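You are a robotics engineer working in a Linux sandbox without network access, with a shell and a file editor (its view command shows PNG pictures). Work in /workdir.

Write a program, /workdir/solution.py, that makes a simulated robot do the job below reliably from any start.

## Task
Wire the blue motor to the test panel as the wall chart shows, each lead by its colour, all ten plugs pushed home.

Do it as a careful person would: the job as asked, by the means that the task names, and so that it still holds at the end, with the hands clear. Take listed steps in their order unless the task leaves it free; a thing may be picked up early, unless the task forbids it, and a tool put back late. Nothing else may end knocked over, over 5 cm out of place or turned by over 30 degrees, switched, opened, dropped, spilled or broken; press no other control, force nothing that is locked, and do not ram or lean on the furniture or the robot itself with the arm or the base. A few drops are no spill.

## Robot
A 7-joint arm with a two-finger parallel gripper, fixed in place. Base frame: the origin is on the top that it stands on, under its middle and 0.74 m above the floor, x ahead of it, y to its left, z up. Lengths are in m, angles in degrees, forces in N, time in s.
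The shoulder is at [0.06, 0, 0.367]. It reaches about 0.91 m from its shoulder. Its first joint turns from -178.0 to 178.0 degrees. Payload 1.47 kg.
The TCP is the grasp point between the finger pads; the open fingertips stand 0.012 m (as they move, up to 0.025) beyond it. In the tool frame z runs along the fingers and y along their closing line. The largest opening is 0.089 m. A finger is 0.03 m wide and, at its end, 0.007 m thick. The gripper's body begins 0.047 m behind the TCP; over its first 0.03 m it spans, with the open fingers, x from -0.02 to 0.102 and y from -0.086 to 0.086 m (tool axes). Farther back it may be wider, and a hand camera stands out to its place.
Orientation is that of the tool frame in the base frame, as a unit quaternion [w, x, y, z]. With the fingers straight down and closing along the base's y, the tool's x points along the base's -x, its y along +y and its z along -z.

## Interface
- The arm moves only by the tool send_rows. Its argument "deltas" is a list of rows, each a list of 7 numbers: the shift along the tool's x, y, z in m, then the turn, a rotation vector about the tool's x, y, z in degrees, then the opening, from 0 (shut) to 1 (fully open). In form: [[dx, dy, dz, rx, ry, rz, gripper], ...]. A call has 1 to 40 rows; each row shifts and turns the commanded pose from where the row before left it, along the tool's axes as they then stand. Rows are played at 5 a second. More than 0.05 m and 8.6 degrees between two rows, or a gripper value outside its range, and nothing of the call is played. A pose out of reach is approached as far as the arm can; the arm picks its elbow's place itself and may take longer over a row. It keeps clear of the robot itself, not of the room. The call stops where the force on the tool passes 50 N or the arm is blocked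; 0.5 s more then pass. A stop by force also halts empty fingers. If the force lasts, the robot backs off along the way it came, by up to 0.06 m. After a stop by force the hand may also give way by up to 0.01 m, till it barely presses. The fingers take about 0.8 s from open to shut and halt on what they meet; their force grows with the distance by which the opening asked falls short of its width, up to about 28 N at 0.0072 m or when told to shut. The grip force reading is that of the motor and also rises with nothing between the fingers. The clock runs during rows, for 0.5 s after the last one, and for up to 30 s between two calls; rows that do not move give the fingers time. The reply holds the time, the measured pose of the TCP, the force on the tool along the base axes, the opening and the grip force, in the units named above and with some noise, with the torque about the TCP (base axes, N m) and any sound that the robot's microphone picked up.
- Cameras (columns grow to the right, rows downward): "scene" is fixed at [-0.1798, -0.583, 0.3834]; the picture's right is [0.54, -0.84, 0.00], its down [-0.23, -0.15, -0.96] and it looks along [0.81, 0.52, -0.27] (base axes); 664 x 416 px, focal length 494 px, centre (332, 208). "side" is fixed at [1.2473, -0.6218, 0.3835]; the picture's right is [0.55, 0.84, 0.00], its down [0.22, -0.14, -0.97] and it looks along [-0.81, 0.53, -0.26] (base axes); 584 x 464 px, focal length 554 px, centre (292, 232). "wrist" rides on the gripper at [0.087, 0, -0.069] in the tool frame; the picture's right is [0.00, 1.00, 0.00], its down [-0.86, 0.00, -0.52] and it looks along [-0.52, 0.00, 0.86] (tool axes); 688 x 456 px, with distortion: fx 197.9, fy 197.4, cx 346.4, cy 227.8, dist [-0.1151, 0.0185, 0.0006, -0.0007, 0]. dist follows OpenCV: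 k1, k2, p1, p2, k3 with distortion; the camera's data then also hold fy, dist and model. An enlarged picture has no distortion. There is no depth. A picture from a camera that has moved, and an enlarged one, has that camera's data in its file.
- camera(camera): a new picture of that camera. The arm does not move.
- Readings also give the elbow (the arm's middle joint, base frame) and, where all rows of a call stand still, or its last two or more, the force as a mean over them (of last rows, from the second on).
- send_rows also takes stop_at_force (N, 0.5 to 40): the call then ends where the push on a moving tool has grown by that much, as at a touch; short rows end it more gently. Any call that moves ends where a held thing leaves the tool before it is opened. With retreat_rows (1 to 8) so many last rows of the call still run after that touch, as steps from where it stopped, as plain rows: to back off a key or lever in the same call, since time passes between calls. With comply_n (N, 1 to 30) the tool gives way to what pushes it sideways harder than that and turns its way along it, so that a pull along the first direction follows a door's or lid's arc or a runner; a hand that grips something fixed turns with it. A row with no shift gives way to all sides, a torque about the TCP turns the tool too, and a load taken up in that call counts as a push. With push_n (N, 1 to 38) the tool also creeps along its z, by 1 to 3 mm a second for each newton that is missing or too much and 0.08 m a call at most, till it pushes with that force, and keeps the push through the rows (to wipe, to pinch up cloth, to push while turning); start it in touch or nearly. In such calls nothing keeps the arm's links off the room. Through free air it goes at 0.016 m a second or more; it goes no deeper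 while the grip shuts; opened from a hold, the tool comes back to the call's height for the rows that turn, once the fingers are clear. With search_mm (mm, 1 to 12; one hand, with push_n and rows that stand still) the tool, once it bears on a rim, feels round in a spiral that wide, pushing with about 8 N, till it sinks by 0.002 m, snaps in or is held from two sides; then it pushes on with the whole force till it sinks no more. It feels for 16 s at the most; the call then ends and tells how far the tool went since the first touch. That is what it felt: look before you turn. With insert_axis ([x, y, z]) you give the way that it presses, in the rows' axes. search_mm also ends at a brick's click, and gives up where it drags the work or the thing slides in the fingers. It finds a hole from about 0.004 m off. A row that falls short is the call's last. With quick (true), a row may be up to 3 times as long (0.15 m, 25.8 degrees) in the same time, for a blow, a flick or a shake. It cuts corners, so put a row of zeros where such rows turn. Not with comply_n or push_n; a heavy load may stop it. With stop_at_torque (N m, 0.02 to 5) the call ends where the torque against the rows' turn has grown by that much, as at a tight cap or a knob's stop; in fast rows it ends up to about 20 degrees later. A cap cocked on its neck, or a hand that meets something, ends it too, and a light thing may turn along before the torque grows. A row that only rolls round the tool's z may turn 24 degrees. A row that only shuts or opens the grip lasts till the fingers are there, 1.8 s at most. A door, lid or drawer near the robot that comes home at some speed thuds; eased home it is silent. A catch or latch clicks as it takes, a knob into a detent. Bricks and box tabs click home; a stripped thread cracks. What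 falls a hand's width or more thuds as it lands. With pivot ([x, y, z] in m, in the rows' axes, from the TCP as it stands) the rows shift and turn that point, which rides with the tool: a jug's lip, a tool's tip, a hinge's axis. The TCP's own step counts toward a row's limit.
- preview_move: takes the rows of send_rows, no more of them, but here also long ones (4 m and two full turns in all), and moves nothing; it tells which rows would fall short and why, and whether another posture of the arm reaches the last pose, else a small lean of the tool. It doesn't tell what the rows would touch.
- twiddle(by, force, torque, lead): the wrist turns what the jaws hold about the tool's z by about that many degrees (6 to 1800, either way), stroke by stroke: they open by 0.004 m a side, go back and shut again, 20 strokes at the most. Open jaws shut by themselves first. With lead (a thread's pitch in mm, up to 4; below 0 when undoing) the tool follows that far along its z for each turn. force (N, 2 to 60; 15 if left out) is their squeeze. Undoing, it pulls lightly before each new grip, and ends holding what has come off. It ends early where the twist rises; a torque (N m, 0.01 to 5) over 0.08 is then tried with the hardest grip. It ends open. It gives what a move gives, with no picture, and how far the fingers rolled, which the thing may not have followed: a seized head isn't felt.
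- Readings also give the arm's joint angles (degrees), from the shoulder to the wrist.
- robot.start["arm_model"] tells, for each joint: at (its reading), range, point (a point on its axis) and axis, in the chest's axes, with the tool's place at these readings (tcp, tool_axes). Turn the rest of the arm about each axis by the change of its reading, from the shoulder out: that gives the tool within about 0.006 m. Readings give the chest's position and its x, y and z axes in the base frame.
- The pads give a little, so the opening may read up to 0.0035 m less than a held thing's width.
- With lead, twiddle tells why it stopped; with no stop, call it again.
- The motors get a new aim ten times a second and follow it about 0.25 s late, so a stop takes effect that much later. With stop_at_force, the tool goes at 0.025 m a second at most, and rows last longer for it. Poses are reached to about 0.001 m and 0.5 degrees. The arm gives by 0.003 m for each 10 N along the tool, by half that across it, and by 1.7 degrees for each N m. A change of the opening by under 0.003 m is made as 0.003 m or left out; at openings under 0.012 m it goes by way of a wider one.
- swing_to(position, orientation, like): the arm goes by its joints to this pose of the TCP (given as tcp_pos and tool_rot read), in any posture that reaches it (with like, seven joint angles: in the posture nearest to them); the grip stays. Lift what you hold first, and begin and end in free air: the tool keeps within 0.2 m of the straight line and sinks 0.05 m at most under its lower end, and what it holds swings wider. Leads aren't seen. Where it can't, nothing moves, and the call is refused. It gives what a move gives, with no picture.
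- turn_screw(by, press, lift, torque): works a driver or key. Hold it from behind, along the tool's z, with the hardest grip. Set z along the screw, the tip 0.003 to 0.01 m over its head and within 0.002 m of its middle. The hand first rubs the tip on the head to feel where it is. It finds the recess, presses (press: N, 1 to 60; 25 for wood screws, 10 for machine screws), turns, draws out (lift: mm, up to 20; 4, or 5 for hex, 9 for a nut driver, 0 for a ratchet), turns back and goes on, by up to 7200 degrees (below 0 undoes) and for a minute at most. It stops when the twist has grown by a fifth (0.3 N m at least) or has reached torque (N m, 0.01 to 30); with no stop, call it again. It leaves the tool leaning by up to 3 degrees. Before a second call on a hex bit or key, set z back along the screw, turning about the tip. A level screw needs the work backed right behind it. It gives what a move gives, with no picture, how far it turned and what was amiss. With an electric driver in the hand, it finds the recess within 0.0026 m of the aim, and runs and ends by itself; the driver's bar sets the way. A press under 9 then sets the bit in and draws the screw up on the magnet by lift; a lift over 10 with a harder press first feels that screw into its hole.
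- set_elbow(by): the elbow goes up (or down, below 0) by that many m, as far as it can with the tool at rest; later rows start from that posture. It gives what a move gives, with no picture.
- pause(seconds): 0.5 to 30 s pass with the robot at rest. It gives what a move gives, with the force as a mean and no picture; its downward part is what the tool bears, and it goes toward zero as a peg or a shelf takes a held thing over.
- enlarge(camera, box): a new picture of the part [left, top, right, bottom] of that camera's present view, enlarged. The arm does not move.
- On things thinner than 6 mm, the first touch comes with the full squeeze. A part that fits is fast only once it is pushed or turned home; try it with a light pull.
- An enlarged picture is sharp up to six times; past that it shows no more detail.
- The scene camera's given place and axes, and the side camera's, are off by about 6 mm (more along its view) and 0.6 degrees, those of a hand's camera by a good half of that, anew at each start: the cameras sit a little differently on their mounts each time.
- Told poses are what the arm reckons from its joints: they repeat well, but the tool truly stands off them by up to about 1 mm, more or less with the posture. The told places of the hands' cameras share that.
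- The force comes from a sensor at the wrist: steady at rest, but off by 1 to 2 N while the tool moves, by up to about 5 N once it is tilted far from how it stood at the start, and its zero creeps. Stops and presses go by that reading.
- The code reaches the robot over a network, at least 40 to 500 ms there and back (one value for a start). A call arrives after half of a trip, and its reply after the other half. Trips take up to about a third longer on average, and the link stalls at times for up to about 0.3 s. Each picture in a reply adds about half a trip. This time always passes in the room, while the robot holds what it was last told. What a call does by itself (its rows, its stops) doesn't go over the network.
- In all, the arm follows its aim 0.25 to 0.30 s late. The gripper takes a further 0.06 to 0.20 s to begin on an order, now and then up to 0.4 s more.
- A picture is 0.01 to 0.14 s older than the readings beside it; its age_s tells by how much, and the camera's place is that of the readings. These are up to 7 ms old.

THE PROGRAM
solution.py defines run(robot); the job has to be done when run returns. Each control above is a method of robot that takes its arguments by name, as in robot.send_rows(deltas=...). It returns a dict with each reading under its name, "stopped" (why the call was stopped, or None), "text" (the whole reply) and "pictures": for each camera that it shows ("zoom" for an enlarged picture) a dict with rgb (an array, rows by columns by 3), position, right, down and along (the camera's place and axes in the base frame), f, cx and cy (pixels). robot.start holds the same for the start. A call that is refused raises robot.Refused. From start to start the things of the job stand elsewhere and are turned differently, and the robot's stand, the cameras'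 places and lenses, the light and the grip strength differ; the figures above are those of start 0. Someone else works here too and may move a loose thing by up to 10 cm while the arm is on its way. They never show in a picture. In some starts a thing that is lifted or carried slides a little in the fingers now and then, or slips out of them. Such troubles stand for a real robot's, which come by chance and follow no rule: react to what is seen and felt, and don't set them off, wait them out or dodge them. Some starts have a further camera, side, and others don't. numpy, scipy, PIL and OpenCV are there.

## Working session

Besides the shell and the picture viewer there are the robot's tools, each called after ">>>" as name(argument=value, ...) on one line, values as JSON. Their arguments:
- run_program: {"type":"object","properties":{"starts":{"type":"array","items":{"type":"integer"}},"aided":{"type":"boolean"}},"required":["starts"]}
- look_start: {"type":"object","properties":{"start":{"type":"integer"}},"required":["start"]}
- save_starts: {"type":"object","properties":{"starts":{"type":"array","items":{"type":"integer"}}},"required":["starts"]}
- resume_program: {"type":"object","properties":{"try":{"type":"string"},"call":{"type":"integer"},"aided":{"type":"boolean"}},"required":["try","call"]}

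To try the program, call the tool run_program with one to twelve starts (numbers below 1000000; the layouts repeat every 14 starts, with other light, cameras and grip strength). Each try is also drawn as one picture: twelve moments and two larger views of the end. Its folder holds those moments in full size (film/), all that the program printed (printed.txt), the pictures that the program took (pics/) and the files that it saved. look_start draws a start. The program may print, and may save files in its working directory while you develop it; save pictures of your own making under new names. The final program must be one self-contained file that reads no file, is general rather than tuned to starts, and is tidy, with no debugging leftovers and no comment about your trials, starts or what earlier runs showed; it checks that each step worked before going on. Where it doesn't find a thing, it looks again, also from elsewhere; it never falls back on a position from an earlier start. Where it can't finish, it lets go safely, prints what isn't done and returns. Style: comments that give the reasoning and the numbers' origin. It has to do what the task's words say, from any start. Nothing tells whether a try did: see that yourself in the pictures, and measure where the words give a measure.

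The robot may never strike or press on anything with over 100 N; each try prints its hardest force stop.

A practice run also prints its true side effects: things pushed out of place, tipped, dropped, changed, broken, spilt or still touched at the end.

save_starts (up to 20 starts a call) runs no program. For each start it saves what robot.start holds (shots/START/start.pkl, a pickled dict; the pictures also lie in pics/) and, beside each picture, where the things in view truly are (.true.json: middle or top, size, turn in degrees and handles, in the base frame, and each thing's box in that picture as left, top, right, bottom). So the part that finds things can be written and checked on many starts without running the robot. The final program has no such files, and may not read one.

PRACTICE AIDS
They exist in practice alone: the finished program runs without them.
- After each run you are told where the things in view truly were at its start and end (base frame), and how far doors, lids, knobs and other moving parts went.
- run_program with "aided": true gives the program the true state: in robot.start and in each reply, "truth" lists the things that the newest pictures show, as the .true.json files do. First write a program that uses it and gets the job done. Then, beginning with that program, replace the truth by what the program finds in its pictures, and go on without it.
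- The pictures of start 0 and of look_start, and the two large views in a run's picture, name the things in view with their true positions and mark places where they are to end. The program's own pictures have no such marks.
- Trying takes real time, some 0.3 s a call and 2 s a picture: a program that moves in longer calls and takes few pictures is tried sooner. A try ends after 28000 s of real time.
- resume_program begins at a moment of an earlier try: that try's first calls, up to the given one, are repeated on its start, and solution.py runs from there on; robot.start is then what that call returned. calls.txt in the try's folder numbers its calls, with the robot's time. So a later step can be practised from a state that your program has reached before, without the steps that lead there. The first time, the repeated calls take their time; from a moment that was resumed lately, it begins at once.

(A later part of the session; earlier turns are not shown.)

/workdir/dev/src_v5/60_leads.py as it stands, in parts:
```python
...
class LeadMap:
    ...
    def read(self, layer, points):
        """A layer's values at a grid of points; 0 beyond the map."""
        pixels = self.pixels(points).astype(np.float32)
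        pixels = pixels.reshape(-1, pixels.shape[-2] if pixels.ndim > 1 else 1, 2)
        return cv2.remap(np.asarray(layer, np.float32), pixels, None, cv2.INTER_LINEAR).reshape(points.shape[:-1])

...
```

```bash
cd /workdir; sed -n 290,520p src/70_plans*
```

```text
        self.room, self.view, self.leads = room, view, leads
        self.plugged = [end for lead in leads for end in lead.ends if end.inserted]
        self.distances = {}
        for lead in leads:
            if lead.loose:
                self.find_ends(lead)
        self.loops = {lead: lead.loop for lead in leads}

    def find_ends(self, lead):
        """Notes what the map shows of a lead's loose ends."""
        view, loose = self.view, lead.loose
        fast = [end for end in lead.ends if end.inserted]
        plugs = [plug for plug in view.plugs[lead.colour] if not any(self.is_in_socket(plug, end) for end in fast)]
        plugs = plugs[:len(loose)]
        line = view.cable(lead.colour, plugs[0].point(PLUG_FRONT) if plugs else (fast or loose)[0].socket)
        if line is None:
            for end in loose:
                end.plug = end.line = None
            return
        # Where it is hidden, the cable is taken to run straight on to its plug.
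        for plug in plugs:
            if np.linalg.norm(line[0] - plug.centre) > 0.04:
                line = resampled(np.array([plug.point(PLUG_FRONT), plug.point(PLUG_END), *line]), 0.005)
            line = line[::-1]
        lines = [line, line[::-1]] if len(plugs) == 2 else [line[::-1], line]
        found = list(zip(plugs + [None, None], lines))[:len(loose)]
        # The ends go to the devices as they lie, so that the lead is not crossed over itself.
        if (lines[0][0] - lines[1][0]) @ (loose[0].socket - loose[-1].socket) < 0:
            found.reverse()
        for end, (plug, line) in zip(loose, found):
            end.plug, end.line = plug, line

    def is_in_socket(self, plug, end):
        """Whether a plug on the map is really the one in a socket, seen against the bench."""
        camera = self.view.camera
        raised = camera + (plug.centre - camera) * (camera[2] - end.socket[2]) / (camera[2] - plug.centre[2])
        return np.linalg.norm(raised - end.socket + PLUG_FRONT * end.device.inward) < 0.025

    def remoteness(self, lead):
        """How far from the wall a lead lies, give or take a constant."""
        line = lead.ends[0].line
        return np.inf if line is None else -float(np.mean(line @ self.view.directions[1]))

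    def distance_from(self, leads, points):
        """From points to the nearest of the leads."""
        leads = tuple(leads)
        if leads not in self.distances:
            taken = self.view.covered_by(lead.colour for lead in leads)
            taken[0, 0] = True
            self.distances[leads] = (ndimage.distance_transform_edt(~taken) * self.view.step).astype(np.float32)
        return self.view.read(self.distances[leads], points)

    def others(self, lead):
        return [other for other in self.leads if other is not lead]

    def beside_loops(self, lead, plugs):
        """How far plugs of a lead lie outside the ground that the leads before it cover; below 0 inside."""
        earlier = self.leads[:self.leads.index(lead)] + [other for other in self.leads if not other.loose]
        if not earlier:
            return np.ones(len(plugs.centres))
        points = [[*self.loops[other], *(end.socket for end in other.ends)] for other in earlier]
        edges = ConvexHull(np.concatenate(points)[:, :2]).equations
        return np.min([((plugs.centres + ahead * plugs.pins)[:, :2] @ edges[:, :2].T + edges[:, 2]).max(axis=1)
                       for ahead in (-PAD_BACK - FINGER_HALF_WIDTH, PLUG_FRONT)], axis=0)

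    def hindrance(self, lead, end, plugs):
        """The cost of plugs that lie as forecast. One among other leads, or turned beyond the wrist's
        travel, is easily put right; one that the hand can't get to has to be drawn by its cable."""
        def risk(margin):
            return expit(-margin / plugs.doubts)

        centres, pins = plugs.centres, plugs.pins
        grip = gripping(np.array([-PAD_BACK, 0, PLUG_RADIUS]), 0.0, 6 * DEG)
        lower_corners = np.concatenate([box_corners(box)[1::2] for box in hand_boxes(0.024)])
        ahead, aside, up = (grip.position + lower_corners @ grip.axes.T).T[..., None, None]
        hand = centres * [1, 1, 0] + ahead * pins + aside * np.cross(UP, pins) + up * UP
        radius = np.linalg.norm((centres - SHOULDER)[:, :2], axis=1)
        roll = np.abs(end.roll + wrap(yaw_of(centres - SHOULDER) - yaw_of(pins) + np.pi - end.roll))
        # The arm picks from 0.18 to 0.68 m off its shoulder, and out to 0.75 m with the pin outwards.
        access = np.min([self.room.distance(hand).min(axis=0) - 0.008, radius - 0.18,
                         np.interp(roll, [0, np.pi], [0.68, 0.75]) - radius], axis=0)
        elbow_room = self.distance_from(self.others(lead), centres + np.array([-0.027, -0.012, 0.003])[:, None, None] * pins)
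        return (2.5 * risk(access) + np.maximum(-access, 0) / 0.04
                + 5 * risk(self.view.read(self.view.inside, centres) - 0.018)
                + 1.5 * risk(self.beside_loops(lead, plugs) - 0.012)
                + risk(elbow_room.min(axis=0) - 0.019) + risk(0.08 * (188 * DEG - roll)))

    def outlook(self, lead, plugs):
        """The cost of a lead whose loose ends lie as plugs has them, with the better one first."""
        if len(plugs) == 1:
            return self.hindrance(lead, *plugs, *plugs.values())
        return np.min([self.hindrance(lead, first, plugs[first]) + self.hindrance(lead, second, plugs[second].drawn_in(first))
                       for first, second in itertools.permutations(plugs)], axis=0)

    def picks(self, lead, long_way=False):
        """(cost, Pick) for each plug that can be taken, unless it has been tried twice as it lies."""
        for end in lead.loose:
            if end.plug is not None and lead.tries_near(end.plug.centre, 0.008) < 2:
                pick, second = plan_pick(self.room, self.view, end, end.plug, self.plugged, long_way), lead.other(end)
                if pick is not None:
                    yield 0.0 if second.inserted else self.hindrance(lead, second, Forecast.as_seen(second).drawn_in(end))[0], pick

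    def holds(self, lead, end):
        """(cost, distance behind the plug's middle, Drag without its goal) for each way to get hold
        of a lead near one of its ends."""
        view, line, plug, other = self.view, end.line, end.plug, lead.other(end)
        tall = np.any([view.thick, *view.pins.values()], axis=0)
        if plug is not None:
            yield from self.rakes(lead, plug.centre, plug.yaw, PLUG_RADIUS, 0.0)
        for back in (-0.012, 0.002, 0.012, 0.022) if plug is not None else ():
            point = plug.point(-back)
            gap = width_for_fingers(view, lead.colour, point, plug.yaw, 2 * PLUG_RADIUS)
            # A plug is tall enough to be pinched by fingers that stand on the cables beside it,
            # but not if they stand on another plug, or on a cable that lies over this one.
            axis = point + np.linspace(-0.018, 0.018, 13)[:, None] * heading(plug.yaw)
            tips = axis + np.array([-0.016, -0.012, 0.012, 0.016])[:, None, None] * heading(plug.yaw + np.pi / 2)
            blocked = self.distance_from(self.others(lead), axis).min() < 0.001 or view.read(tall, tips).max() > 0.5
            cost = 0.0 if gap else 2.0 if blocked else 0.3
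            yield cost + 10 * abs(back - 0.004), back, Drag(lead, gripping(point, plug.yaw, 0.0), 2 * PLUG_RADIUS, gap or 0.020)
        # Over its first 0.12 m a cable that comes from a socket is in the air.
        for i in range(12, min(len(line) - (24 if other.inserted else 6), 50), 2):
            point, yaw, back = line[i], yaw_of(line[i - 3] - line[i + 3]), 0.005 * i - PLUG_FRONT
            if self.distance_from([lead], point) > 0.001:
                continue
            # A bent cable takes 0.007 m between the pads.
            gap = width_for_fingers(view, lead.colour, point, yaw, 0.007)
            yield (0.2 if gap else 3.0) + 2 * back, back, Drag(lead, gripping(point, yaw, 0.0), 0.007, gap or 0.011)
            yield from self.rakes(lead, point, yaw, CABLE_RADIUS, back)

    def rakes(self, lead, point, yaw, radius, back):
        """Along a face there is no room for the hand's width: it reaches in behind the lead instead."""
        if self.room.distance(point) < 0.075:
            across = min(yaw + np.pi / 2, yaw - np.pi / 2, key=lambda side: self.room.distance(point + 0.03 * heading(side)))
            behind = point + (FINGER_HALF_WIDTH + radius + 0.005) * heading(across)
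            yield 0.6 + 2 * back, back, Drag(lead, gripping(behind, across, REACHING_LEAN), 2 * radius, 0.0)

    def drags(self, lead, end, back, hold):
        """The costs of the ways to move a lead by a hold, and their shifts, turns and lifts."""
        line, other, shifts = end.line, lead.other(end), self.SHIFTS
        index = int(np.clip(round((back + PLUG_FRONT) / 0.005), 0, len(line) - 6))
        point, seen = at_height(hold.start.position if hold.gap else line[index], PLUG_RADIUS), Forecast.as_seen(end)
        in_hand = hold.gap and back < 0.06
        turns = np.repeat([0.0, -0.35, 0.35] if in_hand else [0.0], len(shifts))
        shifts = np.resize(shifts, (len(turns), 3))
        lengths = np.linalg.norm(shifts, axis=1)
        # A cable that is pushed along itself buckles to either side.
        pushed = np.maximum(shifts @ unit(line[min(index + 20, len(line) - 1)] - line[index]), 0)
        costs = 1 + 2 * lengths + 10 * pushed + 0.3 * np.abs(turns) + 0.7 * lead.tries_near(point, 0.02)
        usable = self.view.read(self.view.inside, point + shifts) > 0.025
        if in_hand:
            # The hand turns the plug the way the cable will trail, so that it does not spring back.
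            rest = trailing(line[index:], shifts)
            trail = wrap(yaw_of(rest[:, 0] - rest[:, min(2, rest.shape[1] - 1)]) - hold.start.yaw)
            turns = turns + np.clip(trail, -0.6, 0.6) * (pushed < 0.03)
            pins = heading(hold.start.yaw + turns)
            plugs = {end: Forecast(point + shifts + back * pins, pins, seen.doubts + 0.002 + 0.1 * abs(back))}
        else:
            # Far from the plug a short move only bends the cable.
            plugs = {end: seen.trailed(line[index::-1], shifts)}
            plugs[end].doubts += 0.05 * back
            usable &= (lengths > 0.04) & (shifts @ unit(line[index - 3] - line[index + 3]) < 0.3 * lengths)
        if other.inserted:
            span = max(CABLE_SPAN - PLUG_END - back - 0.01, np.linalg.norm(point - other.outlet) - 0.005)
            usable &= np.linalg.norm(point + shifts - other.outlet, axis=1) < span
        else:
            plugs[other] = Forecast.as_seen(other).trailed(line[index:], shifts)
        usable &= np.any([np.linalg.norm(plugs[each].centres - Forecast.as_seen(each).centres, axis=1) > 0.02
                          for each in plugs], axis=0)
        way = point + np.linspace(0.2, 1, 9)[:, None, None] * shifts
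        from_fast = self.distance_from((each for each in self.others(lead) if len(each.loose) < 2), way)
        crossing = from_fast.min(axis=0) < 0.02
        usable &= from_fast[-1] > 0.02
        if not hold.gap:
            # A rake takes along whatever is in its way.
            usable &= ~crossing & (shifts @ heading(hold.start.yaw) < -0.8 * lengths) & (lengths < 0.1)
            swept = np.concatenate([way + np.linspace(0.8, 0, 9)[:, None, None] * (hold.start.position - point),
                                    *(way + aside * heading(hold.start.yaw + np.pi / 2) for aside in (-0.025, 0.025))])
            costs += sum(1.5 * (self.distance_from([each], swept).min(axis=0) < 0.008) for each in self.others(lead))
        # The lead is lifted over the plugs that lie about, or over the cables that come from the sockets.
        lifts = np.where(crossing, 0.075, 0.016) * bool(hold.gap)
        return list(zip((costs + crossing + self.outlook(lead, plugs))[usable], shifts[usable], turns[usable], lifts[usable]))

    def best_drag(self, lead):
        """(cost, Drag) for the one that leaves a lead's loose ends best placed; (inf, None) if there is none."""
        options = []
        for end in lead.loose if lead.loose[0].line is not None else ():
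            for hold_cost, back, hold in self.holds(lead, end):
                starts = [replace(hold.start, yaw=hold.start.yaw + flip).rolled_near() for flip in (0.0, np.pi)[:1 + bool(hold.gap)]]
                starts = [start for start in starts if self.room.allows_descent(start, hold.gap)]
                for cost, *move in self.drags(lead, end, back, hold) if starts else ():
                    options += [(hold_cost + cost + 0.02 * abs(start.roll), hold, start, *move) for start in starts]
        for cost, hold, start, shift, turned, lift in sorted(options, key=lambda option: option[0]):
            goal = replace(start, position=start.position + shift, yaw=start.yaw + turned)
            if self.room.allows_descent(goal, hold.gap) and self.room.allows_path([start, goal], hold.gap):
                return cost, replace(hold, start=start, lift=lift, goal=goal)
        return np.inf, None

    def step_for(self, lead):
        """A Pick, unless a Drag beforehand saves more than it costs. The more drags a lead has had,
        the less is expected of another."""
        picks = list(self.picks(lead)) or list(self.picks(lead, long_way=True) if lead.drags >= 6 else ())
        cost, pick = min(picks, key=lambda entry: entry[0], default=(np.inf, None))
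        if cost < 1:
            return pick
        # Where three drags have not freed a plug, the leads that hem it in take turns with it.
        bodies = np.array([end.plug.point(ahead) for end in lead.loose if end.plug for ahead in (-0.03, -0.012, 0.005)])
        for other in self.others(lead) if pick is None and len(bodies) else ():
            if len(other.loose) == 2 and other.drags < lead.drags - 2 and self.distance_from([other], bodies).min() < 0.018:
                if (drag := self.best_drag(other)[1]) is not None:
                    return drag
        drag_cost, drag = self.best_drag(lead)
        return pick if cost <= drag_cost + 0.5 * lead.drags else drag

    def next_step(self):
        """A Pick or a Drag, or None if no loose end can be got at."""
        # A lead that is begun is finished first, unless it has defied eight drags.
        waiting = sorted((lead for lead in self.leads if lead.loose), key=lambda lead: (lead.drags // 8, len(lead.loose)))
        for lead in waiting[1:] if all(len(lead.loose) == 2 for lead in waiting) else ():
            if lead.drags < 2 and lead.ends[0].line is not None:
                plugs = {end: Forecast.as_seen(end) for end in lead.ends}
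                if any(self.beside_loops(lead, plug) < 0.012 for plug in plugs.values()):
                    cost, drag = self.best_drag(lead)
                    if cost < self.outlook(lead, plugs)[0] + 0.5:
                        return drag
        return next(filter(None, map(self.step_for, waiting)), None)
```

```bash
cd /workdir; ls runs | tail -15; sed -n 612,632p runs/020_start61/trace.txt | cut -c1-330
```

```text
019_start40
019_start41
019_start47
020_start29
020_start32
020_start34
020_start36
020_start37
020_start39
020_start45
020_start49
020_start51
020_start55
020_start56
020_start61
612 send_rows {'stop_at_force': 5} 6 t 1173.6 [0.2715, 0.1349, 0.2399] F [0.4, -0.3, -0.6] gap 0.0216 J [32.9, -40.0, -0.4, 166.0, -0.3, 54.0, -26.3]   []
613 swing_to {'position': [0.3288076126041417, 0.3503791871045096, 0.3258823160082706], 'orientation': [np.float64(0.0), np.float64(0.7722877704028515), np.float64(0.635272854517012), np.float64(0.0)], 'like': [52.487698005677096, -5.048860001226385, 0.0, 122.79664419118343, -0.010697807264499946, 62.302506115676444, -26.3746860
614 swing_to {'position': [0.3288076126041417, 0.3503791871045096, 0.3258823160082706], 'orientation': [np.float64(0.012548985896028562), np.float64(0.9325477652913237), np.float64(-0.35935593856240944), np.float64(0.032565285551782786)], 'like': [54.32492062742689, -4.7599825782378, -0.0, 122.46837853910668, -4.4164748212203175
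615 enlarge {'camera': 'wrist', 'box': [324, 0, 640, 251]} 0 t None None F None gap None J None   []
616 enlarge {'camera': 'wrist', 'box': [52, 4, 362, 251]} 0 t None None F None gap None J None   []
617 send_rows {} 1 t 1181.9 [0.3291, 0.3503, 0.3257] F [0.3, 0.1, -0.4] gap 0.0176 J [45.1, -4.8, 9.0, 122.5, -3.5, 62.7, 97.9]   []
618 swing_to {'position': [0.27140296352725646, 0.1354913787657098, 0.24], 'orientation': [np.float64(0.0), np.float64(0.8571822056494802), np.float64(-0.515013268098883), np.float64(0.0)], 'like': [32.58638325739501, -39.85435550988983, -0.0, 165.90702698745622, 0.05446209439151921, 53.92421488063294, 94.56332580595563]} 0 t 11
619 swing_to {'position': [0.27140296352725646, 0.1354913787657098, 0.24], 'orientation': [np.float64(0.0), np.float64(0.8703556959398997), np.float64(0.49242356010346694), np.float64(0.0)], 'like': [32.63649377342583, -39.807712147669044, 0.0, 165.8639976300554, -0.016658797029974564, 53.99571358338869, -26.34138939204747]} 0 t
620 send_rows {} 4 t 1188.6 [0.2713, 0.1358, 0.1063] F [0.3, 0.0, -0.4] gap 0.0176 J [32.4, -7.7, 0.4, 172.9, 0.1, 14.7, -26.5]   []
621 enlarge {'camera': 'wrist', 'box': [284, 138, 399, 250]} 0 t None None F None gap None J None   []
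622 send_rows {} 1 t 1190.0 [0.2713, 0.1358, 0.1064] F [0.4, -0.2, -0.7] gap 0.0176 J [32.4, -7.8, 0.4, 173.0, 0.1, 14.7, -26.5]   []
623 send_rows {} 2 t 1191.1 [0.2718, 0.135, 0.0512] F [0.6, 0.0, -0.6] gap 0.0176 J [32.5, 11.7, -0.4, 170.5, -1.4, -2.2, -25.6]   []
624 send_rows {'stop_at_force': 4} 1 t 1192.9 [0.2719, 0.1349, 0.0304] F [0.4, -0.2, -0.5] gap 0.0176 J [32.8, 19.0, -0.7, 168.9, -1.4, -7.9, -25.6] STOP stopped in row 1: the force on the tool passed its limit at 50 N (the readings are from after the stop); the commanded pose is now the measured one []
625 send_rows {} 1 t 1193.8 [0.2729, 0.1347, 0.0314] F [0.5, -0.3, -0.5] gap 0.0176 J [32.7, 18.7, -0.7, 168.8, -1.5, -7.6, -25.7]   []
626 send_rows {} 1 t 1195.1 [0.2729, 0.1347, 0.0313] F [0.7, -0.3, -0.6] gap 0.013 J [32.7, 18.7, -0.8, 168.8, -1.5, -7.6, -25.7]   []
627 send_rows {'stop_at_force': 5} 3 t 1197.6 [0.3022, 0.1352, 0.0477] F [0.4, -0.5, -0.6] gap 0.013 J [27.2, 14.8, -0.5, 165.4, -9.3, -0.3, -37.2]   []
628 send_rows {'stop_at_force': 4} 1 t 1198.9 [0.3024, 0.1355, 0.0324] F [0.3, -0.1, -0.7] gap 0.013 J [29.0, 19.5, -2.1, 164.3, -9.4, -3.9, -37.0]   []
629 send_rows {} 1 t 1200.0 [0.3022, 0.1353, 0.0328] F [0.5, -0.1, -0.7] gap 0.022 J [28.9, 19.3, -2.1, 164.4, -9.4, -3.8, -37.0]   []
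630 send_rows {'stop_at_force': 5} 6 t 1209.0 [0.3016, 0.1358, 0.2397] F [0.4, -0.3, -0.5] gap 0.022 J [21.7, -33.0, 8.0, 161.7, 5.6, 51.1, -48.3]   []
631 swing_to {'position': [0.3288076126041417, 0.3503791871045096, 0.3258823160082706], 'orientation': [np.float64(0.0), np.float64(0.666002275542288), np.float64(0.7459497094124338), np.float64(0.0)], 'like': [52.492781768484164, -5.054716017983966, 0.0, 122.80403482924876, -0.028686073096440796, 62.2961847931185, -43.962257347
632 swing_to {'position': [0.3288076126041417, 0.3503791871045096, 0.3258823160082706], 'orientation': [np.float64(0.012548985896028562), np.float64(0.9325477652913237), np.float64(-0.35935593856240944), np.float64(0.032565285551782786)], 'like': [54.32492062742689, -4.7599825782378, -0.0, 122.46837853910668, -4.4164748212203175
```

```bash
cd /workdir; for s in 45 51; do echo "== $s"; grep -v "letters\|step\|ring\|picked\|miss\|push [0-9]\| in 0" runs/020_start$s/log.txt | cut -c1-150; done
```

```text
== 45
[19 t21] order ['green', 'yellow', 'blue', 'black', 'red']
[19 t21] green Drag cable [0.543 0.003] [ 0.   -0.15] 0 
[35 t58] green Drag plug [ 0.454 -0.088] [-0.145  0.039] 54 
[50 t94] the green plug at the panel Pick
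[83 t148] green Drag RAKE [0.741 0.012] [-0.021 -0.077] 0 
[95 t175] green Drag plug [ 0.732 -0.043] [ 0.025 -0.043] -6 
[101 t186] TROUBLE the fingers came down on something
[106 t198] green Drag plug [ 0.757 -0.044] [ 0.008 -0.029] 0 
[112 t209] TROUBLE the fingers came down on something
[117 t221] blue Drag plug [ 0.292 -0.136] [-0.029 -0.008] -2 
[135 t259] yellow Drag plug [ 0.364 -0.071] [-0.077  0.021] -15 
[151 t294] green Drag plug [ 0.733 -0.042] [ 0.   -0.05] -9 
[157 t304] TROUBLE the fingers came down on something
[162 t317] yellow Drag plug [ 0.305 -0.049] [-0.026 -0.015] 11 
[178 t351] blue Drag plug [ 0.259 -0.143] [ 0.029 -0.008] 16 
[198 t393] green Drag plug [ 0.758 -0.043] [ 0.008 -0.029] 2 
[214 t424] yellow Drag plug [ 0.28  -0.062] [0.029 0.008] -6 
[229 t456] blue Drag plug [ 0.273 -0.161] [-0.029  0.008] -18 
[247 t497] green Drag plug [ 0.765 -0.066] [-0.015 -0.026] -3 
[263 t531] the green plug at the motor Pick
[301 t592] the yellow plug at the panel Pick
[330 t641] yellow Drag plug [ 0.739 -0.074] [-0.026 -0.015] 2 
[346 t672] the yellow plug at the motor Pick
[355 t686] TROUBLE the fingers came down on something
[361 t701] the yellow plug at the motor Pick
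[369 t714] TROUBLE the fingers came down on something
[375 t728] yellow Drag plug [ 0.685 -0.076] [ 0.029 -0.008] 25 
[391 t759] the yellow plug at the motor Pick
[425 t811] the blue plug at the panel Pick
[460 t873] the blue plug at the motor Pick
[464 t880] TROUBLE the blue plug can't be taken as it lies
[469 t890] the blue plug at the motor Pick
[473 t896] TROUBLE the blue plug can't be taken as it lies
[478 t906] blue Drag plug [ 0.67 -0.04] [ 0.021 -0.021] -14 
[495 t938] the blue plug at the motor Pick
[531 t993] the black plug at the motor Pick
[567 t1049] the black plug at the panel Pick
[600 t1105] the red plug at the panel Pick
[633 t1160] the red plug at the motor Pick
[670 t1222] inspect panel {'green': 1.0, 'yellow': 1.5, 'blue': 1.5, 'black': 1.0, 'red': 1.5}
[672 t1224] inspect motor {'green': 1.0, 'yellow': 1.0, 'blue': 1.0, 'black': 0.5, 'red': 1.0}
== 51
[27 t22] order ['green', 'blue', 'yellow', 'black', 'red']
[27 t22] yellow Drag plug [ 0.194 -0.302] [-0.021  0.077] -19 
[43 t56] green Drag RAKE [ 0.406 -0.319] [-0.013 -0.048] 0 
[55 t78] green Drag RAKE [ 0.362 -0.285] [-0.057 -0.057] 0 
[67 t104] green Drag plug [ 0.283 -0.275] [-0.05  0.  ] 14 
[82 t133] the green plug at the panel Pick
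[147 t219] green Drag cable [ 0.405 -0.405] [-0.095 -0.055] 0 
[163 t250] green Drag cable [ 0.393 -0.469] [ 0.008 -0.029] -27 
[180 t284] green Drag plug [ 0.456 -0.519] [ 0.   -0.03] -23 
[196 t317] the green plug at the motor Pick
[203 t328] TROUBLE the fingers came down on something
[208 t340] the green plug at the motor Pick
[214 t350] TROUBLE the fingers came down on something
[219 t363] green Drag cable [ 0.423 -0.511] [-0.021  0.021] 0 
[235 t394] the green plug at the motor Pick
[269 t446] the blue plug at the motor Pick
[307 t501] blue Drag cable [ 0.249 -0.231] [-0.008 -0.029] 36 
[313 t510] TROUBLE the fingers came down on something
[315 t513] caught [ 0.2472 -0.2319  0.0404] [ 0.2  0.2 -0.3]
[317 t515] caught [ 0.2495 -0.2311  0.0418] [ 0.7 -0.2 -0.9]
[322 t528] blue Drag RAKE [ 0.238 -0.172] [-0.035 -0.035] 0 
[335 t552] blue Drag cable [ 0.24  -0.229] [-0.021 -0.021] -5 
[342 t563] TROUBLE the fingers came down on something
[347 t576] blue Drag cable [ 0.241 -0.225] [-0.015 -0.026] -2 
[354 t586] TROUBLE the fingers came down on something
[359 t599] blue Drag RAKE [ 0.231 -0.175] [-0.035 -0.035] 0 
[372 t622] blue Drag cable [ 0.327 -0.372] [0.043 0.025] 0 
[389 t652] blue Drag plug [ 0.205 -0.192] [-0.026 -0.015] 18 
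[406 t684] the blue plug at the panel Pick
[414 t696] TROUBLE the fingers came down on something
[420 t711] the blue plug at the panel Pick
[428 t724] TROUBLE the fingers came down on something
[434 t739] yellow Drag plug [ 0.181 -0.242] [-0.03  0.  ] 18 
[451 t772] blue Drag plug [ 0.209 -0.221] [-0.015 -0.026] -7 
[469 t805] the yellow plug at the motor Pick
[503 t858] the yellow plug at the panel Pick
[537 t909] the black plug at the panel Pick
[571 t966] the black plug at the motor Pick
[603 t1015] the red plug at the panel Pick
[637 t1070] the red plug at the motor Pick
[671 t1124] blue Drag plug [ 0.177 -0.232] [-0.025 -0.043] 34 
[690 t1160] the blue plug at the panel Pick
[718 t1207] inspect panel {'green': 2.0, 'blue': 2.0, 'yellow': 2.0, 'black': 1.0, 'red': 2.0}
[720 t1210] inspect motor {'green': 1.0, 'blue': 1.0, 'yellow': 1.0, 'black': -0.0, 'red': 1.0}
```

```bash
cd /workdir; ls runs/020_start61 | head -20; ls runs/020_start61/pics | head -5; ls runs/020_start61/pics | wc -l; sed -n 620,628p runs/020_start61/calls.txt | cut -c1-300; cat dev/show.py; cat dev/debug.py
```

```text
calls.txt
film
film.png
log.txt
look0003.pkl
look0004.pkl
look0006.pkl
look0008.pkl
look0010.pkl
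look0012.pkl
look0014.pkl
look0016.pkl
look0018.pkl
look0027.pkl
look0036.pkl
look0038.pkl
look0039.pkl
look0043.pkl
look0054.pkl
look0055.pkl
000_scene.json
000_scene.png
000_side.json
000_side.png
000_wrist.json
276
620 1188.6 s send_rows
621 1188.8 s enlarge
622 1190.0 s send_rows
623 1191.1 s send_rows
624 1192.9 s send_rows
625 1193.8 s send_rows
626 1195.1 s send_rows
627 1197.6 s send_rows
628 1198.9 s send_rows
from common import *
# show.py cols width run:n,n,n ...
ims=[]
for a in sys.argv[3:]:
    run,ns=a.split(':')
    for n in ns.split(','):
        ims.append(label(look(run,int(n)).rgb,f'{run[4:]} {n}'))
tile(ims,int(sys.argv[1]),int(sys.argv[2]))


# ---- development only
import pickle as _pickle
_JOB=[None]; _N=[0]
def log(*a):
    j=_JOB[0]
    with open('log.txt','a') as f: print(f"[{_N[0]} t{j.arm.reply['clock']:.0f}]",*a,file=f)
class _Spy:
    def __init__(s,robot): s.__dict__['r']=robot
    def __getattr__(s,k):
        v=getattr(s.r,k)
        if k in ('start','Refused') or not callable(v): return v
        def f(**kw):
            _N[0]+=1
            r=v(**kw)
            with open('trace.txt','a') as g:
                print(_N[0],k,{a:b for a,b in kw.items() if a not in ('deltas',)},len(kw.get('deltas',[])),'t',r.get('clock'),r.get('tcp_pos'),'F',r.get('force'),'gap',r.get('finger_gap'),'J',r.get('joint angles'),'STOP' if r.get('stopped') else '',r.get('stopped') or '',[l for l in r['text'].splitlines() if 'heard' in l or 'short' in l or 'reach' in l],file=g)
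            if k=='enlarge':
                a=_JOB[0].arm
                _pickle.dump(dict(data=r['pictures']['zoom'],tcp=a.position,axes=a.axes,gap=a.gap,mount=a.mount,pose=(a.pose.position,a.pose.yaw,a.pose.lean),truth=r.get('truth')),open(f'look{_N[0]:04d}.pkl','wb'))
            return r
        return f
_init=Job.__init__
def _i(self,robot):
    _init(self,_Spy(robot)); _JOB[0]=self
Job.__init__=_i
_pinit=Planner.__init__
def _p(self,room,view,leads):
    j=_JOB[0]
    _pickle.dump(dict(bench=(j.bench.centre,j.bench.yaw),devices=[(d.centre,d.yaw,d.name,0,d.lettering) for d in j.devices],mount=j.arm.mount,
        leads=[(l.colour,[(e.device.name,e.index,e.inserted,e.home) for e in l.ends],l.tried,l.drags) for l in leads],n=_SURVEY[0]),open(f'state{_SURVEY[0]:04d}.pkl','wb'))
    _pinit(self,room,view,leads)
Planner.__init__=_p
_SURVEY=[0]
_survey=Job.survey
def _s(self,*a):
    _ov=self.overlook
    def ov(*a,**k):
        _ov(*a,**k); _SURVEY[0]=_N[0]+2
    self.overlook=ov
    try: return _survey(self,*a)
    finally: del self.overlook
Job.survey=_s
_run=run
def run(robot):
    _run(robot)
    _JOB[0].survey()
```

```bash
cd /workdir; python dev/show.py 3 620 020_start61:615,616,621 && echo ok
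```

```text
ok
```

View /workdir/v/a.png

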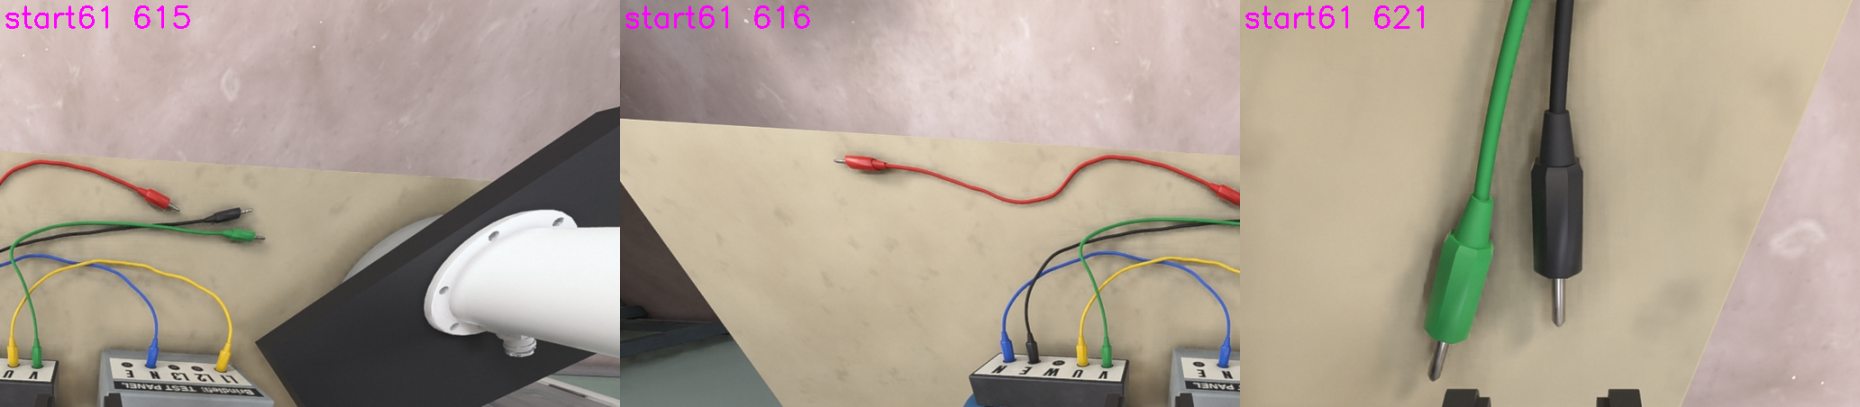

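```bash
cd /workdir; ls runs/020_start45 | grep -E "look0(3[4-7]|4[6-7]|09|10|11|15)" | tr '\n' ' '; echo; ls runs/020_start51 | grep -E "look0(19|20|21|30|31|33|34|35|40|41|42)" | tr '\n' ' '; echo; sed -n 347,356p runs/020_start45/trace.txt | cut -c1-260
```

```text
look0094.pkl look0095.pkl look0099.pkl look0105.pkl look0106.pkl look0110.pkl look0116.pkl look0117.pkl look0150.pkl look0151.pkl look0155.pkl look0345.pkl look0346.pkl look0351.pkl look0360.pkl look0361.pkl look0366.pkl look0374.pkl look0375.pkl look0379.pkl look0460.pkl look0464.pkl look0468.pkl look0469.pkl look0473.pkl look0477.pkl look0478.pkl 
look0195.pkl look0196.pkl look0200.pkl look0207.pkl look0208.pkl look0212.pkl look0218.pkl look0219.pkl look0306.pkl look0307.pkl look0311.pkl look0334.pkl look0335.pkl look0339.pkl look0346.pkl look0347.pkl look0351.pkl look0358.pkl look0359.pkl look0405.pkl look0406.pkl look0411.pkl look0419.pkl look0420.pkl look0425.pkl 
349 swing_to {'position': [0.6916977534756561, -0.07945024146749347, 0.24], 'orientation': [np.float64(0.05213680212878224), np.float64(0.08703629883128321), np.float64(0.994829447880333), np.float64(-0.004561379138762707)], 'like': [19.6393499506017, 37.47321
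350 send_rows {} 4 t 681.1 [0.6917, -0.0792, 0.1078] F [0.0, -0.5, 0.2] gap 0.0249 J [16.1, 49.2, -28.7, 90.2, 31.5, 42.6, 164.3]   []
351 enlarge {'camera': 'wrist', 'box': [283, 144, 401, 252]} 0 t None None F None gap None J None   []
352 send_rows {} 1 t 682.6 [0.6918, -0.0793, 0.1078] F [0.1, -0.4, 0.2] gap 0.0249 J [16.1, 49.2, -28.7, 90.2, 31.5, 42.6, 164.3]   []
353 send_rows {} 2 t 683.8 [0.6886, -0.0813, 0.0538] F [0.2, -0.8, 0.1] gap 0.0249 J [14.8, 52.6, -24.0, 95.7, 38.1, 27.1, 159.4]   []
354 send_rows {'stop_at_force': 4} 1 t 685.5 [0.6894, -0.0811, 0.03] F [-0.4, -0.8, 1.7] gap 0.0249 J [13.6, 55.7, -22.4, 94.1, 39.3, 25.3, 158.6]   []
355 send_rows {} 1 t 686.4 [0.6896, -0.0814, 0.0299] F [-3.9, -0.7, 8.0] gap 0.0249 J [13.3, 55.7, -22.1, 94.0, 39.5, 25.3, 158.1]   []
356 send_rows {} 1 t 687.3 [0.6898, -0.0814, 0.0299] F [-3.8, -0.8, 7.9] gap 0.0249 J [13.3, 55.7, -22.1, 94.0, 39.5, 25.3, 158.1]   []
357 send_rows {'stop_at_force': 5} 6 t 696.6 [0.6892, -0.0809, 0.2407] F [0.2, -0.8, 0.1] gap 0.0249 J [23.5, 33.7, -37.1, 96.2, 26.4, 46.2, 167.5]   []
358 swing_to {'position': [0.561443387806056, -0.04290929998966585, 0.3257117551996689], 'orientation': [np.float64(0.0), np.float64(-0.22614128719841559), np.float64(0.9740945119567421), np.float64(0.0)], 'like': [-4.883912526817727, 6.468171920390426, -0.0, 
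```

```bash
cd /workdir; python dev/show.py 4 470 020_start45:99,110,155,351,366,464,473 020_start51:200,212,311,339,411 && echo ok
```

```text
ok
```

View /workdir/v/a.png

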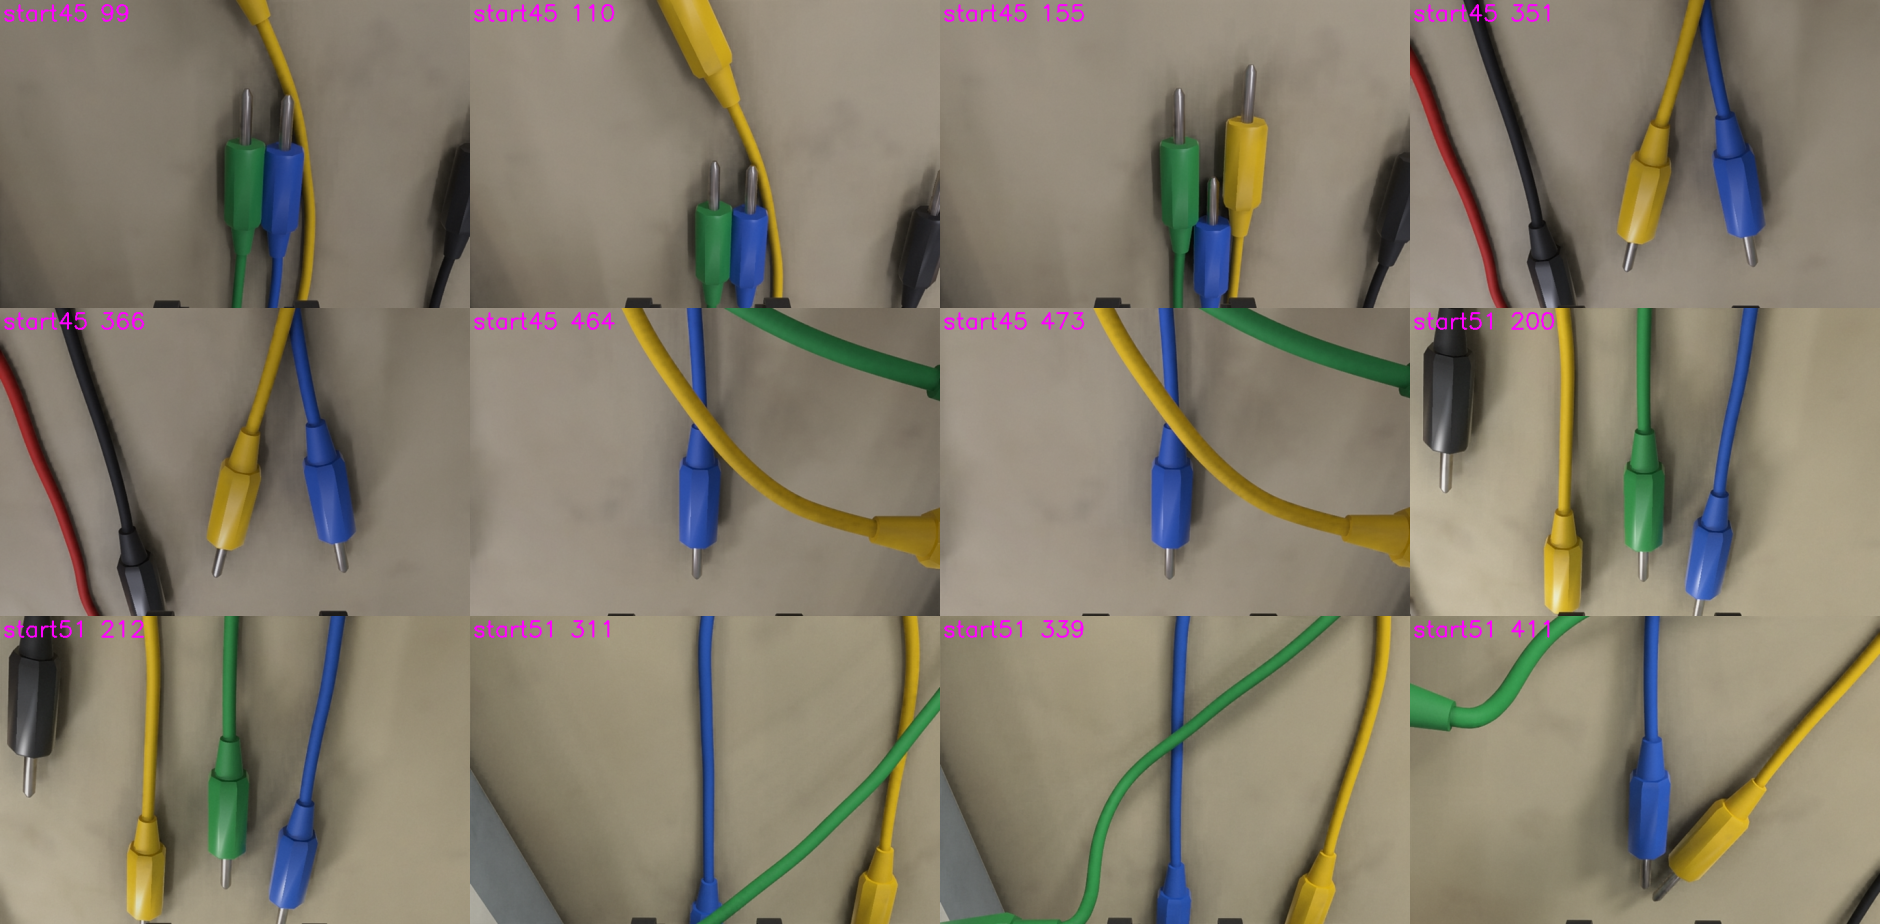

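```bash
cd /workdir; cat > dev/t50.py <<'EOF'
import re,glob,sys,numpy as np
rows=[]
for f in sorted(glob.glob('runs/0[12][09]_start*/trace.txt')):
    L=open(f).read().splitlines()
    P=[]
    for l in L:
        m=re.search(r"^(\d+) (\w+) (\{.*?\}) (\d+) t (\S+) (\[.*?\]|None) F (\[.*?\]|None) gap (\S+)",l)
        P.append((int(m[1]),m[2],m[3],int(m[4]),eval(m[6]),eval(m[7]),m[8],'STOP' in l))
    for i in range(2,len(P)-1):
        n,k,o,r,p,F,g,st=P[i]
        if k=='send_rows' and o=="{'stop_at_force': 4}" and P[i-1][1]=='send_rows' and P[i-1][2]=='{}' and 0.045<P[i-1][4][2]<0.06 and float(g)>0.008:
            z0=P[i-1][4][2]
            q=P[i] if st else P[i+1]
            rows.append((f[5:16],n,np.hypot(p[0]-.06,p[1]),z0,q[4][2],q[5][2],st,float(g)))
d=np.array([r[4]-(r[3]-0.0262) for r in rows])*1000
print(len(rows)); print(np.histogram(d,np.arange(-2,12,0.5)))
for r,x in zip(rows,d):
    if x>1.5: print(r[0],r[1],'r %.2f z0 %.4f z %.4f F %.1f'%r[2:6],r[6],r[7],'%.1f'%x)
EOF
python dev/t50.py
```

```text
388
(array([  0,   5,  23,  80, 149,  59,   9,   5,   2,   2,   3,  10,   6,
         6,   3,   4,   1,   1,   0,   0,   0,   0,   2,   0,   1,   1,
         3]), array([-2. , -1.5, -1. , -0.5,  0. ,  0.5,  1. ,  1.5,  2. ,  2.5,  3. ,
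        3.5,  4. ,  4.5,  5. ,  5.5,  6. ,  6.5,  7. ,  7.5,  8. ,  8.5,
        9. ,  9.5, 10. , 10.5, 11. , 11.5]))
019_start29 60 r 0.64 z0 0.0514 z 0.0283 F -0.2 True 0.0188 3.1
019_start30 160 r 0.68 z0 0.0509 z 0.0291 F 0.9 True 0.024 4.4
019_start31 43 r 0.37 z0 0.0516 z 0.0292 F 0.7 True 0.0195 3.8
019_start31 92 r 0.50 z0 0.0514 z 0.0269 F 7.4 False 0.0112 1.7
019_start31 108 r 0.60 z0 0.0516 z 0.0293 F 0.8 True 0.0195 3.9
019_start31 197 r 0.32 z0 0.0516 z 0.0292 F 0.1 True 0.0179 3.8
019_start39 176 r 0.67 z0 0.0521 z 0.0380 F 0.9 True 0.02 12.1
019_start39 187 r 0.64 z0 0.0512 z 0.0378 F 0.9 True 0.02 12.8
019_start40 69 r 0.70 z0 0.0519 z 0.0385 F 0.7 True 0.0202 12.8
019_start40 82 r 0.70 z0 0.0511 z 0.0382 F 1.0 True 0.0202 13.3
019_start40 95 r 0.68 z0 0.0519 z 0.0297 F 1.6 True 0.0202 4.0
019_start41 26 r 0.25 z0 0.0512 z 0.0268 F 9.8 False 0.0205 1.8
019_start41 44 r 0.29 z0 0.0509 z 0.0284 F 2.5 True 0.02 3.7
019_start41 62 r 0.28 z0 0.0510 z 0.0342 F -0.3 True 0.0219 9.4
019_start41 91 r 0.30 z0 0.0512 z 0.0288 F 0.5 True 0.0205 3.8
019_start41 109 r 0.28 z0 0.0526 z 0.0311 F -0.3 True 0.0219 4.7
019_start41 123 r 0.28 z0 0.0522 z 0.0314 F -0.4 True 0.0219 5.4
019_start41 369 r 0.31 z0 0.0511 z 0.0275 F 2.0 True 0.0175 2.6
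019_start47 97 r 0.40 z0 0.0512 z 0.0287 F 1.7 True 0.0196 3.7
020_start34 203 r 0.67 z0 0.0518 z 0.0292 F -0.1 True 0.0202 3.6
020_start36 275 r 0.65 z0 0.0508 z 0.0301 F 1.2 True 0.0211 5.5
020_start37 184 r 0.30 z0 0.0517 z 0.0316 F 1.9 True 0.018 6.1
020_start39 86 r 0.69 z0 0.0517 z 0.0362 F 0.7 True 0.0209 10.7
020_start39 97 r 0.67 z0 0.0513 z 0.0355 F 0.2 True 0.0209 10.4
020_start39 108 r 0.70 z0 0.0519 z 0.0287 F 2.1 True 0.0209 3.0
020_start39 141 r 0.69 z0 0.0516 z 0.0276 F 5.5 False 0.0167 2.2
020_start45 41 r 0.40 z0 0.0510 z 0.0293 F 0.9 True 0.0196 4.5
020_start45 101 r 0.67 z0 0.0516 z 0.0384 F 0.6 True 0.0199 13.0
020_start45 112 r 0.70 z0 0.0520 z 0.0382 F 1.0 True 0.0199 12.4
020_start45 142 r 0.31 z0 0.0512 z 0.0289 F 0.6 True 0.0196 3.9
020_start45 157 r 0.68 z0 0.0507 z 0.0381 F 0.7 True 0.0188 13.6
020_start45 220 r 0.23 z0 0.0515 z 0.0303 F 0.9 True 0.0249 5.0
020_start45 270 r 0.68 z0 0.0523 z 0.0276 F 4.6 False 0.0184 1.5
020_start45 354 r 0.63 z0 0.0538 z 0.0299 F 8.0 False 0.0249 2.3
020_start45 369 r 0.63 z0 0.0545 z 0.0339 F 0.2 True 0.0279 5.6
020_start45 382 r 0.63 z0 0.0515 z 0.0299 F 1.4 True 0.0199 4.6
020_start45 485 r 0.61 z0 0.0516 z 0.0270 F 6.5 False 0.0239 1.6
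020_start49 76 r 0.30 z0 0.0513 z 0.0290 F 1.5 True 0.0204 3.9
020_start49 139 r 0.67 z0 0.0513 z 0.0291 F 2.0 True 0.0208 4.0
020_start51 73 r 0.35 z0 0.0509 z 0.0291 F 2.5 True 0.02 4.4
020_start51 187 r 0.65 z0 0.0516 z 0.0288 F 0.8 True 0.0203 3.4
020_start51 203 r 0.66 z0 0.0526 z 0.0320 F -0.1 True 0.0223 5.6
020_start51 214 r 0.66 z0 0.0532 z 0.0315 F -0.3 True 0.0223 4.5
020_start51 313 r 0.30 z0 0.0521 z 0.0325 F 1.8 True 0.0177 6.6
020_start51 342 r 0.29 z0 0.0509 z 0.0358 F 1.4 True 0.0116 11.1
020_start51 354 r 0.29 z0 0.0511 z 0.0395 F 1.8 True 0.0151 14.6
020_start51 414 r 0.26 z0 0.0528 z 0.0324 F 0.1 True 0.0168 5.8
020_start51 428 r 0.26 z0 0.0531 z 0.0318 F 0.3 True 0.0209 4.9
020_start51 510 r 0.27 z0 0.0521 z 0.0275 F 7.2 False 0.0235 1.6
020_start55 40 r 0.27 z0 0.0514 z 0.0284 F 2.2 True 0.02 3.2
020_start55 121 r 0.54 z0 0.0513 z 0.0292 F 1.3 True 0.0204 4.1
020_start55 316 r 0.30 z0 0.0514 z 0.0290 F 3.6 True 0.0209 3.8
020_start61 94 r 0.48 z0 0.0521 z 0.0307 F 0.1 True 0.0101 4.8
020_start61 317 r 0.24 z0 0.0507 z 0.0380 F 1.4 True 0.0194 13.5
020_start61 329 r 0.69 z0 0.0512 z 0.0383 F 0.0 True 0.0194 13.3
020_start61 341 r 0.24 z0 0.0517 z 0.0381 F -0.8 True 0.0194 12.6
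020_start61 465 r 0.63 z0 0.0510 z 0.0291 F 0.2 True 0.0209 4.3
020_start61 554 r 0.27 z0 0.0514 z 0.0364 F -0.6 True 0.0209 11.2
020_start61 567 r 0.25 z0 0.0509 z 0.0370 F 0.1 True 0.0209 12.3
020_start61 580 r 0.27 z0 0.0513 z 0.0363 F -0.7 True 0.0209 11.2
020_start61 610 r 0.25 z0 0.0511 z 0.0342 F 0.1 True 0.0187 9.3
020_start61 624 r 0.25 z0 0.0512 z 0.0304 F -0.5 True 0.0176 5.4
```

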